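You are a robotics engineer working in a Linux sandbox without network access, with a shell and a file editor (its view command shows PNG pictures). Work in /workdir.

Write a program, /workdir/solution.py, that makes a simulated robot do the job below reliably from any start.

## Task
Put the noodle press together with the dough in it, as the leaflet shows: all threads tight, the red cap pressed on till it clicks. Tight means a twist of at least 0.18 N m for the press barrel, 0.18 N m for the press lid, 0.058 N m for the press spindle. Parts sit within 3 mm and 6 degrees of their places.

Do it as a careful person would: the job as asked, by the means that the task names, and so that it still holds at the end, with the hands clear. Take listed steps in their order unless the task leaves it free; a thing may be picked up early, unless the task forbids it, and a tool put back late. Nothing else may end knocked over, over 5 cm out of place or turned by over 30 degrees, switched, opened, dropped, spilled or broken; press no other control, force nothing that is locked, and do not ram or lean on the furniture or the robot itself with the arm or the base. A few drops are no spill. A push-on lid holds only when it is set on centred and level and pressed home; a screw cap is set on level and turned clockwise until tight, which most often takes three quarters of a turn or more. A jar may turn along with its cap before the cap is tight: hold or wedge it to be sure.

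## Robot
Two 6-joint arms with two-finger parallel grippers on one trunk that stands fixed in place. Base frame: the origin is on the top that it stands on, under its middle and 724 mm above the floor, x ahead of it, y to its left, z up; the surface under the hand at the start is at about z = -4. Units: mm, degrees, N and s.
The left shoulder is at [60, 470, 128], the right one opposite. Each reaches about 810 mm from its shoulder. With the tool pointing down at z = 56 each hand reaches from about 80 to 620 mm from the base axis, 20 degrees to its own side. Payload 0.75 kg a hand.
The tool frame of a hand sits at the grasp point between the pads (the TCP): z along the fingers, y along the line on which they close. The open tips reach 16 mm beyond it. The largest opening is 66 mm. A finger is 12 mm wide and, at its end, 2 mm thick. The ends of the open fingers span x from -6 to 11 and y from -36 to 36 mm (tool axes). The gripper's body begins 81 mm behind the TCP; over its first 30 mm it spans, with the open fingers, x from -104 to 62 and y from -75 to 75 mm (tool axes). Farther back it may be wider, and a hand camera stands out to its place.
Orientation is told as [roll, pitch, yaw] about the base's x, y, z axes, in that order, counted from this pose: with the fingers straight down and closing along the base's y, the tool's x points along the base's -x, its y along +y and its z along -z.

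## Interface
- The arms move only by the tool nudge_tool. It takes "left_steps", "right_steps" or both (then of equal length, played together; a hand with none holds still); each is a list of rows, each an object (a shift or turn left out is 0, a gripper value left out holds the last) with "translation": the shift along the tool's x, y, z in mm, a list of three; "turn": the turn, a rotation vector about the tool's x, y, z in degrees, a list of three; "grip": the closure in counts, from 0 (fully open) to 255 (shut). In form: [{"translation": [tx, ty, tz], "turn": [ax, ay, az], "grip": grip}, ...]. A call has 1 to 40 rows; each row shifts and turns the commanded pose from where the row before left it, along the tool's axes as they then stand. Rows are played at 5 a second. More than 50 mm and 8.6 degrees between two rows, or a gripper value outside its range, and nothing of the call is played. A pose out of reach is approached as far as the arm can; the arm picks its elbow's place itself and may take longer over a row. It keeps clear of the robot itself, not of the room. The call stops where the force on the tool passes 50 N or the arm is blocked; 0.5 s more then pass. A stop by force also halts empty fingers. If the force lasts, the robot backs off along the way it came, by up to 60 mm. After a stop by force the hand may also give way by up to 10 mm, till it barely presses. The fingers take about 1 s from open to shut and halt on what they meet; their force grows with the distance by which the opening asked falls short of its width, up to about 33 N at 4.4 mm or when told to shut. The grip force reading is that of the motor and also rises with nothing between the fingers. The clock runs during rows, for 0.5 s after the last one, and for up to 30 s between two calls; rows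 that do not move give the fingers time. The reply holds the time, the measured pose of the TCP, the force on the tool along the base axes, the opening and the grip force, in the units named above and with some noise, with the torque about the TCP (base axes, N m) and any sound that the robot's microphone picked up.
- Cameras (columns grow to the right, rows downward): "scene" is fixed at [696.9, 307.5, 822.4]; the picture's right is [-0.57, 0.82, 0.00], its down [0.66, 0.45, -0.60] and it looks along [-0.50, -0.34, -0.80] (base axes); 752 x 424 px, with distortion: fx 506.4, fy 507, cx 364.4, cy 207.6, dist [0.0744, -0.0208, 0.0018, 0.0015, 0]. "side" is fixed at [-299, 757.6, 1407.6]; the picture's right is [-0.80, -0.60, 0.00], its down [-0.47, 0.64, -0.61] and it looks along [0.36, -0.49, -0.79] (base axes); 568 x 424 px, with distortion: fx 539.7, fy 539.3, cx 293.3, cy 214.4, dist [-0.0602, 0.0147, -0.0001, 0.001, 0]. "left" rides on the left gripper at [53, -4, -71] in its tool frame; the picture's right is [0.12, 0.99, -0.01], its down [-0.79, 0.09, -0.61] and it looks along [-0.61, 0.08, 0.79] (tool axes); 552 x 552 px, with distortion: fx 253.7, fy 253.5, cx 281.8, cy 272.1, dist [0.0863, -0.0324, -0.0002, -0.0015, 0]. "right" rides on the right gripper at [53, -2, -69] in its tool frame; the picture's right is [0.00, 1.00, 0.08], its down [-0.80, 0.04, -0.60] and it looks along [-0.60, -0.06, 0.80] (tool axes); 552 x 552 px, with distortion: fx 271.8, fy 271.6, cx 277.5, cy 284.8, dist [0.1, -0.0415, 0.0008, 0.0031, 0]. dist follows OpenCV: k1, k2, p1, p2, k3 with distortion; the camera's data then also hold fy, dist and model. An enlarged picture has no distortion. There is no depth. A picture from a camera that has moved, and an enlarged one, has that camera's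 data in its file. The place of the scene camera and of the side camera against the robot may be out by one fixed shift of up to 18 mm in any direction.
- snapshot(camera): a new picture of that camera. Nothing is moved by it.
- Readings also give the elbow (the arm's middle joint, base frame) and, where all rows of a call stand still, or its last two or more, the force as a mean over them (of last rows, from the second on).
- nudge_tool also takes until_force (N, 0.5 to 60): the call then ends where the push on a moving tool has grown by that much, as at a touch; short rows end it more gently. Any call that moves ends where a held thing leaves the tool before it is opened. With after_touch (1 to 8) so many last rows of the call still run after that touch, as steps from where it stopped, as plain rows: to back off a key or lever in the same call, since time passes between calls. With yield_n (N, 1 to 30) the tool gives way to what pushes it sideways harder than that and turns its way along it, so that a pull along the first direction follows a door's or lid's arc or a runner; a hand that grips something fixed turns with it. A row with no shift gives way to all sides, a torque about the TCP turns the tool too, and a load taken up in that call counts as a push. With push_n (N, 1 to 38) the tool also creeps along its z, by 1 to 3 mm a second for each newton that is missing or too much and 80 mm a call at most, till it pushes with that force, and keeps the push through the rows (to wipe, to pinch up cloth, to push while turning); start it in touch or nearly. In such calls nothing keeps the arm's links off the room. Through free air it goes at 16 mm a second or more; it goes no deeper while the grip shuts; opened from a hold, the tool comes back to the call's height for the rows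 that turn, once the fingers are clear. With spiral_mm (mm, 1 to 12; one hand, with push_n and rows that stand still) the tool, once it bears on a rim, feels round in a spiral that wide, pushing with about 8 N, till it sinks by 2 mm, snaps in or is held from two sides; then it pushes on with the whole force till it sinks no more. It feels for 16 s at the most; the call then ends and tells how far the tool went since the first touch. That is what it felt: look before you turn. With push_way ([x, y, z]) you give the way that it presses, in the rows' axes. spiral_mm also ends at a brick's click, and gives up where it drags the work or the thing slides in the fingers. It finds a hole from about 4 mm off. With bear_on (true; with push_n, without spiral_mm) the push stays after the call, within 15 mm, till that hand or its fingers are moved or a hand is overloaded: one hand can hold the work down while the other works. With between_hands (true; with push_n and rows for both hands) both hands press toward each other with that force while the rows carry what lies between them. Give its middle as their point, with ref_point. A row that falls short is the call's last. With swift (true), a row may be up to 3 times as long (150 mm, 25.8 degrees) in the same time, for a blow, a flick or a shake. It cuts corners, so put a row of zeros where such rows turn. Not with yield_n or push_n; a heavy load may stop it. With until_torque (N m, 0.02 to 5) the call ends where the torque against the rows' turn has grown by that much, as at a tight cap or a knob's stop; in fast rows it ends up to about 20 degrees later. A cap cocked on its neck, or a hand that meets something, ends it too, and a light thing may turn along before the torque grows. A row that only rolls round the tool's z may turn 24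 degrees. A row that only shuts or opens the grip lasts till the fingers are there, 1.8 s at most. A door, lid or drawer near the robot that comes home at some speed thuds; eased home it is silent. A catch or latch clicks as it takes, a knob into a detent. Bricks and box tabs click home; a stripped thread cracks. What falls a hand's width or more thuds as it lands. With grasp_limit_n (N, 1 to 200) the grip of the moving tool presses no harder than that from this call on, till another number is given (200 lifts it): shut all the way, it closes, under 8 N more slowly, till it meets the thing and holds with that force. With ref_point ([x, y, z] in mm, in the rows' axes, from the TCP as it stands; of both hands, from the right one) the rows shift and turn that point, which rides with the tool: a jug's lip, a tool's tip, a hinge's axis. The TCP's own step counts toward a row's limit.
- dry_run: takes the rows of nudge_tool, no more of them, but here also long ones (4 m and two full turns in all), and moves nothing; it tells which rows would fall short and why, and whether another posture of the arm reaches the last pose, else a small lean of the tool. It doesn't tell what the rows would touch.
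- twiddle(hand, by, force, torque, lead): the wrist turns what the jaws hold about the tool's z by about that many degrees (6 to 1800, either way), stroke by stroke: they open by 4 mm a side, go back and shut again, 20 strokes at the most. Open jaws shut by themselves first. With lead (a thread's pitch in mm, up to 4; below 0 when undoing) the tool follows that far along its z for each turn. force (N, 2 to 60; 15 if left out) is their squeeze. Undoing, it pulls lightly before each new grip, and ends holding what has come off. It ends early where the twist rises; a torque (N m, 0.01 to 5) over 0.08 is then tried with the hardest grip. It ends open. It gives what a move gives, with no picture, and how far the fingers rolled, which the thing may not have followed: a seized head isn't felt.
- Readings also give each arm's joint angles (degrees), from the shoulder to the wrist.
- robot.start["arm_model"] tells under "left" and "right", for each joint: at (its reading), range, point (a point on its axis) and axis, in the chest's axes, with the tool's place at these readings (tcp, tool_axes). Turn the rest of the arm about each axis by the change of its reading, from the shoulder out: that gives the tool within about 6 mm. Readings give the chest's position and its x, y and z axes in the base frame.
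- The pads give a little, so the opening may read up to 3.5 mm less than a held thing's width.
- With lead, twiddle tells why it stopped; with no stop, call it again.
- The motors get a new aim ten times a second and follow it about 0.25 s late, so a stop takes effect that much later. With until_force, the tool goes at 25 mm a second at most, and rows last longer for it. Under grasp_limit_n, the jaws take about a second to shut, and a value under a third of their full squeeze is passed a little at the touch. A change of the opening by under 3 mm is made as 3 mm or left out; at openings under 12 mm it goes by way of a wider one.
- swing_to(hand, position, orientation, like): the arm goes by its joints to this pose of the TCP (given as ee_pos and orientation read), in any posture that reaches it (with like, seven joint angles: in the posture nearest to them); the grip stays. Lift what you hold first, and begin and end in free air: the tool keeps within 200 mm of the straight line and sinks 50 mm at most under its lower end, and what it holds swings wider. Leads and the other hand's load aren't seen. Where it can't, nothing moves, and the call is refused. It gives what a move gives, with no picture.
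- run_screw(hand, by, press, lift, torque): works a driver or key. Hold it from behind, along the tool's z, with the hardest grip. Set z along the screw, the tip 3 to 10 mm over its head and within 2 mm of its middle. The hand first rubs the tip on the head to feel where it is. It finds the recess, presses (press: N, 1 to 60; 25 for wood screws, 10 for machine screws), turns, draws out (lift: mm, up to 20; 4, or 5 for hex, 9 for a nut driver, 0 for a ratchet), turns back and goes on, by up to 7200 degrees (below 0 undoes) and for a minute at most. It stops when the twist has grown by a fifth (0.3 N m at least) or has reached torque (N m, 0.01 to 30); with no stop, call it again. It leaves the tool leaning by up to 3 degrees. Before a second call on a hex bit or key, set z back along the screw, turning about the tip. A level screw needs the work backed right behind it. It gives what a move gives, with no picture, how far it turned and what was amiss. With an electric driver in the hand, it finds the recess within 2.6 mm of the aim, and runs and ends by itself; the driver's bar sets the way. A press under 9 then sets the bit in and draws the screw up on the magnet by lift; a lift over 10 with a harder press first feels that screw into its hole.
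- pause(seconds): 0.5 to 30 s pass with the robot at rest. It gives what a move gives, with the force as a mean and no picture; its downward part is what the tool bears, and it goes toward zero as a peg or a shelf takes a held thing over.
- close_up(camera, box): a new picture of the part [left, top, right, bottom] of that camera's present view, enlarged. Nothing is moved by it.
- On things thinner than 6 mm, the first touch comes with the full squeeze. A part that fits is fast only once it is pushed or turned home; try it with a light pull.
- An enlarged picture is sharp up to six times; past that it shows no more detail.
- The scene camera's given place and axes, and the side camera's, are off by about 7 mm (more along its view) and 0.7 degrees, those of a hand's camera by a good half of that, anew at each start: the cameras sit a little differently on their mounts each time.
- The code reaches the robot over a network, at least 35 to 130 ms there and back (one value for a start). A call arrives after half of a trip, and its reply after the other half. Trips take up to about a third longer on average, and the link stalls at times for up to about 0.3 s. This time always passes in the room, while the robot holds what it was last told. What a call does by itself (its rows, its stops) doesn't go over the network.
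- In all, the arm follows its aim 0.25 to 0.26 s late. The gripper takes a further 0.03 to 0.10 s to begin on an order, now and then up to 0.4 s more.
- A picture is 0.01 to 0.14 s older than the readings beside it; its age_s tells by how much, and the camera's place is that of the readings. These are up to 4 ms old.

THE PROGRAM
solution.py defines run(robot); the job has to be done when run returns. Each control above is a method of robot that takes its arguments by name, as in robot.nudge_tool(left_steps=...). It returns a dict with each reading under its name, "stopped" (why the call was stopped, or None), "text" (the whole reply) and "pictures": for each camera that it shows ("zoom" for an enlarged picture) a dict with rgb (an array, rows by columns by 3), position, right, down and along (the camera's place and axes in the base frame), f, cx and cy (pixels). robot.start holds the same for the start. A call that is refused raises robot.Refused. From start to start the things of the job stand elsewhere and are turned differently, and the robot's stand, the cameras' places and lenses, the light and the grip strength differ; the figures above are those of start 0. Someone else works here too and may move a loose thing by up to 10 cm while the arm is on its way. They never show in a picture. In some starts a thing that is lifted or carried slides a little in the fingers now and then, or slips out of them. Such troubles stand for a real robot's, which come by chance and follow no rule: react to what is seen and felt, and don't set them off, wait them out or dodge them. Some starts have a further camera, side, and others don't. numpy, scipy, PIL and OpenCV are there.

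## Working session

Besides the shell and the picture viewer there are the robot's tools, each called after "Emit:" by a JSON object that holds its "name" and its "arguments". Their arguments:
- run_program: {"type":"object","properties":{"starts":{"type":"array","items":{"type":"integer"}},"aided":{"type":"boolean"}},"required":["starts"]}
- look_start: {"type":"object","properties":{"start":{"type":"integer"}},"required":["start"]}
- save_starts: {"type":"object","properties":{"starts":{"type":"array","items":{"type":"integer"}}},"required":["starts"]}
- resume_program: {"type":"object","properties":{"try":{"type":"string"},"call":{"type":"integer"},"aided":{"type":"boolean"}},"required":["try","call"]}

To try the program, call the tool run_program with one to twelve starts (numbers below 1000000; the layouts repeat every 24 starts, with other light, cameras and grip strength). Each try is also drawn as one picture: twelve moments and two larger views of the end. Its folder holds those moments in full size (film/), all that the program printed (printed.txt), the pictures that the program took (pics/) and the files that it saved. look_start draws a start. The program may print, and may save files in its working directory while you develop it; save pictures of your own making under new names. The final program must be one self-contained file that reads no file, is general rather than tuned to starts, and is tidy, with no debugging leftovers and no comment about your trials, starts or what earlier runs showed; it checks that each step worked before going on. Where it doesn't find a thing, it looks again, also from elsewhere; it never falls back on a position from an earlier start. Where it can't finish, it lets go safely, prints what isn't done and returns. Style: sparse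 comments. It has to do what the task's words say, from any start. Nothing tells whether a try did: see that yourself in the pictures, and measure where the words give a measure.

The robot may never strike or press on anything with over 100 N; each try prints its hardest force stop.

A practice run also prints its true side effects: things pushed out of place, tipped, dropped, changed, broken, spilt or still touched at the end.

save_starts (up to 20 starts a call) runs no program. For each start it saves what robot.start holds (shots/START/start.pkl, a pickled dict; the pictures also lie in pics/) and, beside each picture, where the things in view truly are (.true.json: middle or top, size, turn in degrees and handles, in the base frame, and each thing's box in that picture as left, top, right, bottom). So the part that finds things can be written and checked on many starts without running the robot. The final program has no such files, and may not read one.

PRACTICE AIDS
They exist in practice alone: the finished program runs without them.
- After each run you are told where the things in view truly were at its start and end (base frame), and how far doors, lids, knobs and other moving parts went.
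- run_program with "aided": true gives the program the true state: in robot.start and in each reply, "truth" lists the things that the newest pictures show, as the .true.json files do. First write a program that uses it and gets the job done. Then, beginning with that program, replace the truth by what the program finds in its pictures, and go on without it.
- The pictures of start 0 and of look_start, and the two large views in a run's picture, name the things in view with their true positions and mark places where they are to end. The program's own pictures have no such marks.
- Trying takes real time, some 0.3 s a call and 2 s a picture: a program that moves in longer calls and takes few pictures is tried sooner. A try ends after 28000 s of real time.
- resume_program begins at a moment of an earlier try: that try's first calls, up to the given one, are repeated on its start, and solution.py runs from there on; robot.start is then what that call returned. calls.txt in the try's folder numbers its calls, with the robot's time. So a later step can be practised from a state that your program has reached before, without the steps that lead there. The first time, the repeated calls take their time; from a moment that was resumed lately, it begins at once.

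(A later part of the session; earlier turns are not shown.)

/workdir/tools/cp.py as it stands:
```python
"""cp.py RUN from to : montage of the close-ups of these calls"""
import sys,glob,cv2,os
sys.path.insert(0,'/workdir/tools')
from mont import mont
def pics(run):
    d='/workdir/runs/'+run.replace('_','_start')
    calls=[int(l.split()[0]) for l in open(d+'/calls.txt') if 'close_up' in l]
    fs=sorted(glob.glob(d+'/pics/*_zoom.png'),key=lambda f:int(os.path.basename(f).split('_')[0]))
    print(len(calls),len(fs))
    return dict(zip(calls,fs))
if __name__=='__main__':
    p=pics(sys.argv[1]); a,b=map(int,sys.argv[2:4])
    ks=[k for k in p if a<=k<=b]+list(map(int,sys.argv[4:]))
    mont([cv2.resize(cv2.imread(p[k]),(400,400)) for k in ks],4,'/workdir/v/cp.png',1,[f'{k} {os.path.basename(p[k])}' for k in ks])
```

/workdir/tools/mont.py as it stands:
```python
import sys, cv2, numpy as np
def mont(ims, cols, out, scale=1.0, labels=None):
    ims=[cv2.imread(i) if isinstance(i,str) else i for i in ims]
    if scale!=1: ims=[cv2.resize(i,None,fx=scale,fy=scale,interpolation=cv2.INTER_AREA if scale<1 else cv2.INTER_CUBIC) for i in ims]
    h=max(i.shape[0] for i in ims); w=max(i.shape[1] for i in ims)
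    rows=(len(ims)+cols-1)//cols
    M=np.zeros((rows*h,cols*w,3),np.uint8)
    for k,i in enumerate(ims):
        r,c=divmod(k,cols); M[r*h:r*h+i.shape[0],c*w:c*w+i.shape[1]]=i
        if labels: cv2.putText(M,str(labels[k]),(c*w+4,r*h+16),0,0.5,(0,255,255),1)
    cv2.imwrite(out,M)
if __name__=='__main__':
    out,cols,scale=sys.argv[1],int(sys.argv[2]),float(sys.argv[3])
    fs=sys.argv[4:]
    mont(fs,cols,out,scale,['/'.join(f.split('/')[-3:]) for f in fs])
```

Emit:
{"name": "run_program", "arguments": {"starts": [157,158,159,160,161,162,163,176]}}

```text
start 157: the program ran to its end; ended at 1005 s after 566 calls; force stops 0; side effects: none; picture: runs/041_start157/film.png
truly, at the start (base frame, mm): noodle press stand middle [386.0, 43.0, 37.0], turned -107.0 degrees; brass noodle die middle [259.0, 89.0, 7.0], turned -101.0 degrees; noodle dough middle [376.0, 332.0, 26.0], turned -167.0 degrees; white piston middle [256.0, 316.0, 15.0], turned 78.0 degrees; black cross handle middle [315.0, -261.0, 16.0], turned 100.0 degrees; press barrel middle [423.0, 232.0, 29.0], turned 106.0 degrees; press lid middle [403.0, -164.0, 16.0], turned 92.0 degrees; press spindle middle [431.0, -245.0, 45.0], turned -125.0 degrees; red end cap middle [209.0, 58.0, 10.0], turned 116.0 degrees; beech board middle [356.0, -13.0, 7.0], turned -88.0 degrees; noodle press leaflet middle [626.0, -26.0, 124.0], turned -88.0 degrees
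truly, at the end (base frame, mm): noodle press stand middle [277.0, -102.0, 37.0], turned -121.0 degrees; brass noodle die middle [278.0, -102.0, 72.0], turned -57.0 degrees; noodle dough middle [277.0, -101.0, 100.0], turned 163.0 degrees; white piston middle [277.0, -102.0, 136.0], turned -48.0 degrees; black cross handle middle [277.0, -102.0, 217.0], turned -46.0 degrees; press barrel middle [277.0, -102.0, 105.0], turned 42.0 degrees; press lid middle [277.0, -102.0, 152.0], turned 25.0 degrees; press spindle middle [277.0, -102.0, 191.0], turned 134.0 degrees; red end cap middle [277.0, -102.0, 232.0], turned -110.0 degrees; napkin middle [649.0, 438.0, 12.0], its own corners [[610.0, 321.0, 1.0], [644.0, 401.0, -8.0], [680.0, 530.0, -8.0], [599.0, 412.0, 17.0]], 17% lying open
The noodle press is assembled.

start 158: the program ran to its end; ended at 1246 s after 723 calls; force stops 0; side effects: none; picture: runs/041_start158/film.png
truly, at the start (base frame, mm): noodle press stand middle [341.0, 41.0, 39.0], turned 28.0 degrees; brass noodle die middle [215.0, 39.0, 10.0], turned 170.0 degrees; noodle dough middle [278.0, 199.0, 28.0], turned -135.0 degrees; white piston middle [228.0, 212.0, 17.0], turned 116.0 degrees; black cross handle middle [295.0, -263.0, 19.0], turned 94.0 degrees; press barrel middle [390.0, 251.0, 32.0], turned 3.0 degrees; press lid middle [311.0, -157.0, 19.0], turned -35.0 degrees; press spindle middle [386.0, -262.0, 47.0], turned 34.0 degrees; red end cap middle [187.0, -169.0, 12.0], turned 62.0 degrees; beech board middle [324.0, -28.0, 10.0], turned -91.0 degrees; noodle press leaflet middle [593.0, -38.0, 126.0], turned -90.0 degrees
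truly, at the end (base frame, mm): noodle press stand middle [360.0, -126.0, 39.0], turned 9.0 degrees; brass noodle die middle [360.0, -126.0, 74.0], turned 113.0 degrees; noodle dough middle [361.0, -125.0, 102.0], turned 155.0 degrees; white piston middle [361.0, -126.0, 137.0], turned 61.0 degrees; black cross handle middle [361.0, -126.0, 219.0], turned 73.0 degrees; press barrel middle [360.0, -126.0, 106.0], turned -142.0 degrees; press lid middle [360.0, -126.0, 153.0], turned 96.0 degrees; press spindle middle [360.0, -126.0, 192.0], turned -108.0 degrees; red end cap middle [360.0, -126.0, 233.0], turned 144.0 degrees; napkin middle [634.0, 425.0, 15.0], its own corners [[591.0, 309.0, 3.0], [628.0, 388.0, -6.0], [669.0, 516.0, -6.0], [583.0, 401.0, 20.0]], 17% lying open
Setback: the dough landed against the barrel's wall
The noodle press is assembled.

start 159: the program ran to its end; ended at 967 s after 548 calls; force stops 0; side effects: none; picture: runs/041_start159/film.png
truly, at the start (base frame, mm): noodle press stand middle [317.0, 23.0, 45.0], turned -18.0 degrees; brass noodle die middle [250.0, -126.0, 15.0], turned 37.0 degrees; noodle dough middle [321.0, 243.0, 34.0], turned -7.0 degrees; white piston middle [225.0, 306.0, 23.0], turned 162.0 degrees; black cross handle middle [279.0, -245.0, 24.0], turned -87.0 degrees; press barrel middle [424.0, 321.0, 38.0], turned -38.0 degrees; press lid middle [351.0, -194.0, 24.0], turned 142.0 degrees; press spindle middle [386.0, -262.0, 53.0], turned 29.0 degrees; red end cap middle [156.0, -98.0, 18.0], turned -64.0 degrees; beech board middle [310.0, -10.0, 15.0], turned -91.0 degrees; noodle press leaflet middle [579.0, -54.0, 132.0], turned -92.0 degrees
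truly, at the end (base frame, mm): noodle press stand middle [351.0, -129.0, 45.0], turned -38.0 degrees; brass noodle die middle [351.0, -130.0, 80.0], turned -81.0 degrees; noodle dough middle [349.0, -129.0, 108.0], turned -35.0 degrees; white piston middle [351.0, -130.0, 144.0], turned 130.0 degrees; black cross handle middle [351.0, -130.0, 226.0], turned 72.0 degrees; press barrel middle [351.0, -129.0, 113.0], turned -145.0 degrees; press lid middle [351.0, -129.0, 160.0], turned -61.0 degrees; press spindle middle [351.0, -129.0, 199.0], turned 73.0 degrees; red end cap middle [351.0, -129.0, 240.0], turned 19.0 degrees; napkin middle [620.0, 436.0, 20.0], its own corners [[576.0, 320.0, 9.0], [613.0, 399.0, 0.0], [656.0, 525.0, 0.0], [569.0, 412.0, 25.0]], 17% lying open
The noodle press is assembled.

start 160: the program ran to its end; ended at 1325 s after 746 calls; force stops 0; side effects: none; picture: runs/041_start160/film.png
truly, at the start (base frame, mm): noodle press stand middle [373.0, 63.0, 46.0], turned 80.0 degrees; brass noodle die middle [261.0, -18.0, 15.0], turned 63.0 degrees; noodle dough middle [438.0, -47.0, 35.0], turned 34.0 degrees; white piston middle [179.0, 56.0, 23.0], turned 7.0 degrees; black cross handle middle [319.0, -253.0, 25.0], turned 92.0 degrees; press barrel middle [285.0, 374.0, 38.0], turned -173.0 degrees; press lid middle [486.0, -306.0, 25.0], turned -21.0 degrees; press spindle middle [427.0, -264.0, 54.0], turned 115.0 degrees; red end cap middle [303.0, -123.0, 18.0], turned 92.0 degrees; beech board middle [343.0, -3.0, 15.0], turned -85.0 degrees; noodle press leaflet middle [624.0, 4.0, 132.0], turned -86.0 degrees
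truly, at the end (base frame, mm): noodle press stand middle [263.0, -95.0, 46.0], turned 61.0 degrees; brass noodle die middle [264.0, -95.0, 83.0], turned 61.0 degrees; noodle dough middle [264.0, -93.0, 112.0], turned 60.0 degrees; white piston middle [264.0, -94.0, 148.0], turned -13.0 degrees; black cross handle middle [263.0, -95.0, 233.0], turned -16.0 degrees; press barrel middle [263.0, -95.0, 116.0], turned -36.0 degrees; press lid middle [263.0, -95.0, 165.0], turned 66.0 degrees; press spindle middle [263.0, -95.0, 205.0], turned 75.0 degrees; red end cap middle [263.0, -95.0, 247.0], turned -22.0 degrees; napkin middle [634.0, 459.0, 20.0], its own corners [[597.0, 340.0, 8.0], [629.0, 421.0, 0.0], [663.0, 551.0, 0.0], [584.0, 431.0, 25.0]], 17% lying open
Setback: the dough landed against the barrel's wall
The noodle press is assembled.

start 161: the program ran to its end; ended at 923 s after 522 calls; force stops 0; side effects: none; picture: runs/041_start161/film.png
truly, at the start (base frame, mm): noodle press stand middle [390.0, 29.0, 46.0], turned 167.0 degrees; brass noodle die middle [192.0, 281.0, 15.0], turned 72.0 degrees; noodle dough middle [352.0, 256.0, 34.0], turned -168.0 degrees; white piston middle [181.0, 48.0, 23.0], turned -92.0 degrees; black cross handle middle [293.0, -282.0, 24.0], turned -89.0 degrees; press barrel middle [303.0, 344.0, 36.0], turned -41.0 degrees; press lid middle [435.0, 174.0, 25.0], turned 97.0 degrees; press spindle middle [396.0, -299.0, 54.0], turned -33.0 degrees; red end cap middle [230.0, -97.0, 18.0], turned -104.0 degrees; beech board middle [328.0, -38.0, 15.0], turned -89.0 degrees; noodle press leaflet middle [602.0, -58.0, 131.0], turned -88.0 degrees
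truly, at the end (base frame, mm): noodle press stand middle [391.0, -149.0, 46.0], turned 149.0 degrees; brass noodle die middle [391.0, -149.0, 83.0], turned 175.0 degrees; noodle dough middle [393.0, -150.0, 112.0], turned 129.0 degrees; white piston middle [391.0, -149.0, 149.0], turned -126.0 degrees; black cross handle middle [391.0, -149.0, 234.0], turned 103.0 degrees; press barrel middle [391.0, -149.0, 117.0], turned 134.0 degrees; press lid middle [391.0, -149.0, 166.0], turned 139.0 degrees; press spindle middle [391.0, -149.0, 207.0], turned 12.0 degrees; red end cap middle [391.0, -149.0, 249.0], turned 28.0 degrees; napkin middle [625.0, 407.0, 19.0], its own corners [[587.0, 289.0, 8.0], [620.0, 370.0, -1.0], [657.0, 499.0, -1.0], [575.0, 381.0, 24.0]], 17% lying open
The noodle press is assembled.

start 162: the program ran to its end; ended at 1078 s after 593 calls; force stops 0; side effects: none; picture: runs/041_start162/film.png
truly, at the start (base frame, mm): noodle press stand middle [307.0, 4.0, 46.0], turned -140.0 degrees; brass noodle die middle [184.0, 223.0, 16.0], turned -153.0 degrees; noodle dough middle [441.0, 334.0, 35.0], turned -52.0 degrees; white piston middle [248.0, 202.0, 24.0], turned 155.0 degrees; black cross handle middle [314.0, -238.0, 25.0], turned 79.0 degrees; press barrel middle [297.0, 140.0, 39.0], turned 19.0 degrees; press lid middle [471.0, -110.0, 25.0], turned 42.0 degrees; press spindle middle [424.0, -229.0, 54.0], turned -117.0 degrees; red end cap middle [267.0, -197.0, 19.0], turned -141.0 degrees; beech board middle [334.0, 11.0, 16.0], turned -83.0 degrees; noodle press leaflet middle [612.0, 43.0, 133.0], turned -83.0 degrees
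truly, at the end (base frame, mm): noodle press stand middle [264.0, -95.0, 46.0], turned -143.0 degrees; brass noodle die middle [264.0, -96.0, 82.0], turned -174.0 degrees; noodle dough middle [265.0, -94.0, 110.0], turned -157.0 degrees; white piston middle [263.0, -96.0, 146.0], turned 136.0 degrees; black cross handle middle [264.0, -95.0, 229.0], turned -11.0 degrees; press barrel middle [264.0, -95.0, 115.0], turned 88.0 degrees; press lid middle [264.0, -95.0, 162.0], turned -88.0 degrees; press spindle middle [264.0, -95.0, 202.0], turned 169.0 degrees; red end cap middle [264.0, -95.0, 244.0], turned 86.0 degrees; napkin middle [585.0, 490.0, 21.0], its own corners [[557.0, 370.0, 9.0], [583.0, 453.0, 1.0], [608.0, 584.0, 1.0], [537.0, 460.0, 26.0]], 17% lying open
The noodle press is assembled.

start 163: the program ran to its end; ended at 970 s after 513 calls; force stops 0; side effects: none; picture: runs/041_start163/film.png
truly, at the start (base frame, mm): noodle press stand middle [311.0, 29.0, 39.0], turned 101.0 degrees; brass noodle die middle [190.0, 168.0, 8.0], turned 107.0 degrees; noodle dough middle [362.0, -83.0, 27.0], turned 61.0 degrees; white piston middle [256.0, 298.0, 16.0], turned 21.0 degrees; black cross handle middle [314.0, -287.0, 18.0], turned -78.0 degrees; press barrel middle [451.0, 301.0, 31.0], turned -76.0 degrees; press lid middle [502.0, -327.0, 18.0], turned -91.0 degrees; press spindle middle [444.0, -308.0, 47.0], turned -99.0 degrees; red end cap middle [207.0, -152.0, 11.0], turned 0.0 degrees; beech board middle [349.0, -35.0, 8.0], turned -87.0 degrees; noodle press leaflet middle [613.0, -36.0, 125.0], turned -87.0 degrees
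truly, at the end (base frame, mm): noodle press stand middle [391.0, -157.0, 39.0], turned 77.0 degrees; brass noodle die middle [391.0, -157.0, 75.0], turned 86.0 degrees; noodle dough middle [391.0, -159.0, 103.0], turned 61.0 degrees; white piston middle [391.0, -157.0, 139.0], turned -37.0 degrees; black cross handle middle [391.0, -157.0, 222.0], turned 139.0 degrees; press barrel middle [391.0, -157.0, 108.0], turned 145.0 degrees; press lid middle [391.0, -157.0, 156.0], turned 35.0 degrees; press spindle middle [391.0, -157.0, 195.0], turned -41.0 degrees; red end cap middle [391.0, -157.0, 237.0], turned -175.0 degrees; napkin middle [629.0, 429.0, 13.0], its own corners [[592.0, 311.0, 2.0], [625.0, 392.0, -7.0], [659.0, 521.0, -7.0], [579.0, 402.0, 18.0]], 17% lying open
The noodle press is assembled.

start 176: the program ran to its end; ended at 1067 s after 576 calls; force stops 0; side effects: none; picture: runs/041_start176/film.png
truly, at the start (base frame, mm): noodle press stand middle [323.0, -31.0, 40.0], turned -85.0 degrees; brass noodle die middle [172.0, 110.0, 9.0], turned -28.0 degrees; noodle dough middle [434.0, 264.0, 29.0], turned 49.0 degrees; white piston middle [245.0, 173.0, 17.0], turned 67.0 degrees; black cross handle middle [279.0, -274.0, 19.0], turned 93.0 degrees; press barrel middle [285.0, 322.0, 33.0], turned -25.0 degrees; press lid middle [348.0, -334.0, 19.0], turned 115.0 degrees; press spindle middle [405.0, -265.0, 49.0], turned -90.0 degrees; red end cap middle [214.0, -75.0, 12.0], turned 138.0 degrees; beech board middle [307.0, -30.0, 9.0], turned -87.0 degrees; noodle press leaflet middle [597.0, 33.0, 126.0], turned -85.0 degrees
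truly, at the end (base frame, mm): noodle press stand middle [356.0, -131.0, 40.0], turned -97.0 degrees; brass noodle die middle [357.0, -131.0, 77.0], turned 0.0 degrees; noodle dough middle [355.0, -132.0, 106.0], turned 132.0 degrees; white piston middle [356.0, -132.0, 143.0], turned 18.0 degrees; black cross handle middle [356.0, -131.0, 228.0], turned 141.0 degrees; press barrel middle [356.0, -131.0, 111.0], turned -88.0 degrees; press lid middle [356.0, -131.0, 160.0], turned 9.0 degrees; press spindle middle [356.0, -131.0, 200.0], turned -39.0 degrees; red end cap middle [356.0, -131.0, 243.0], turned -106.0 degrees; napkin middle [603.0, 474.0, 14.0], its own corners [[568.0, 355.0, 2.0], [599.0, 436.0, -6.0], [632.0, 566.0, -6.0], [554.0, 446.0, 19.0]], 17% lying open
Setback: the piston is not where it was
Setback: there is no room to take the piston
The noodle press is assembled.
```

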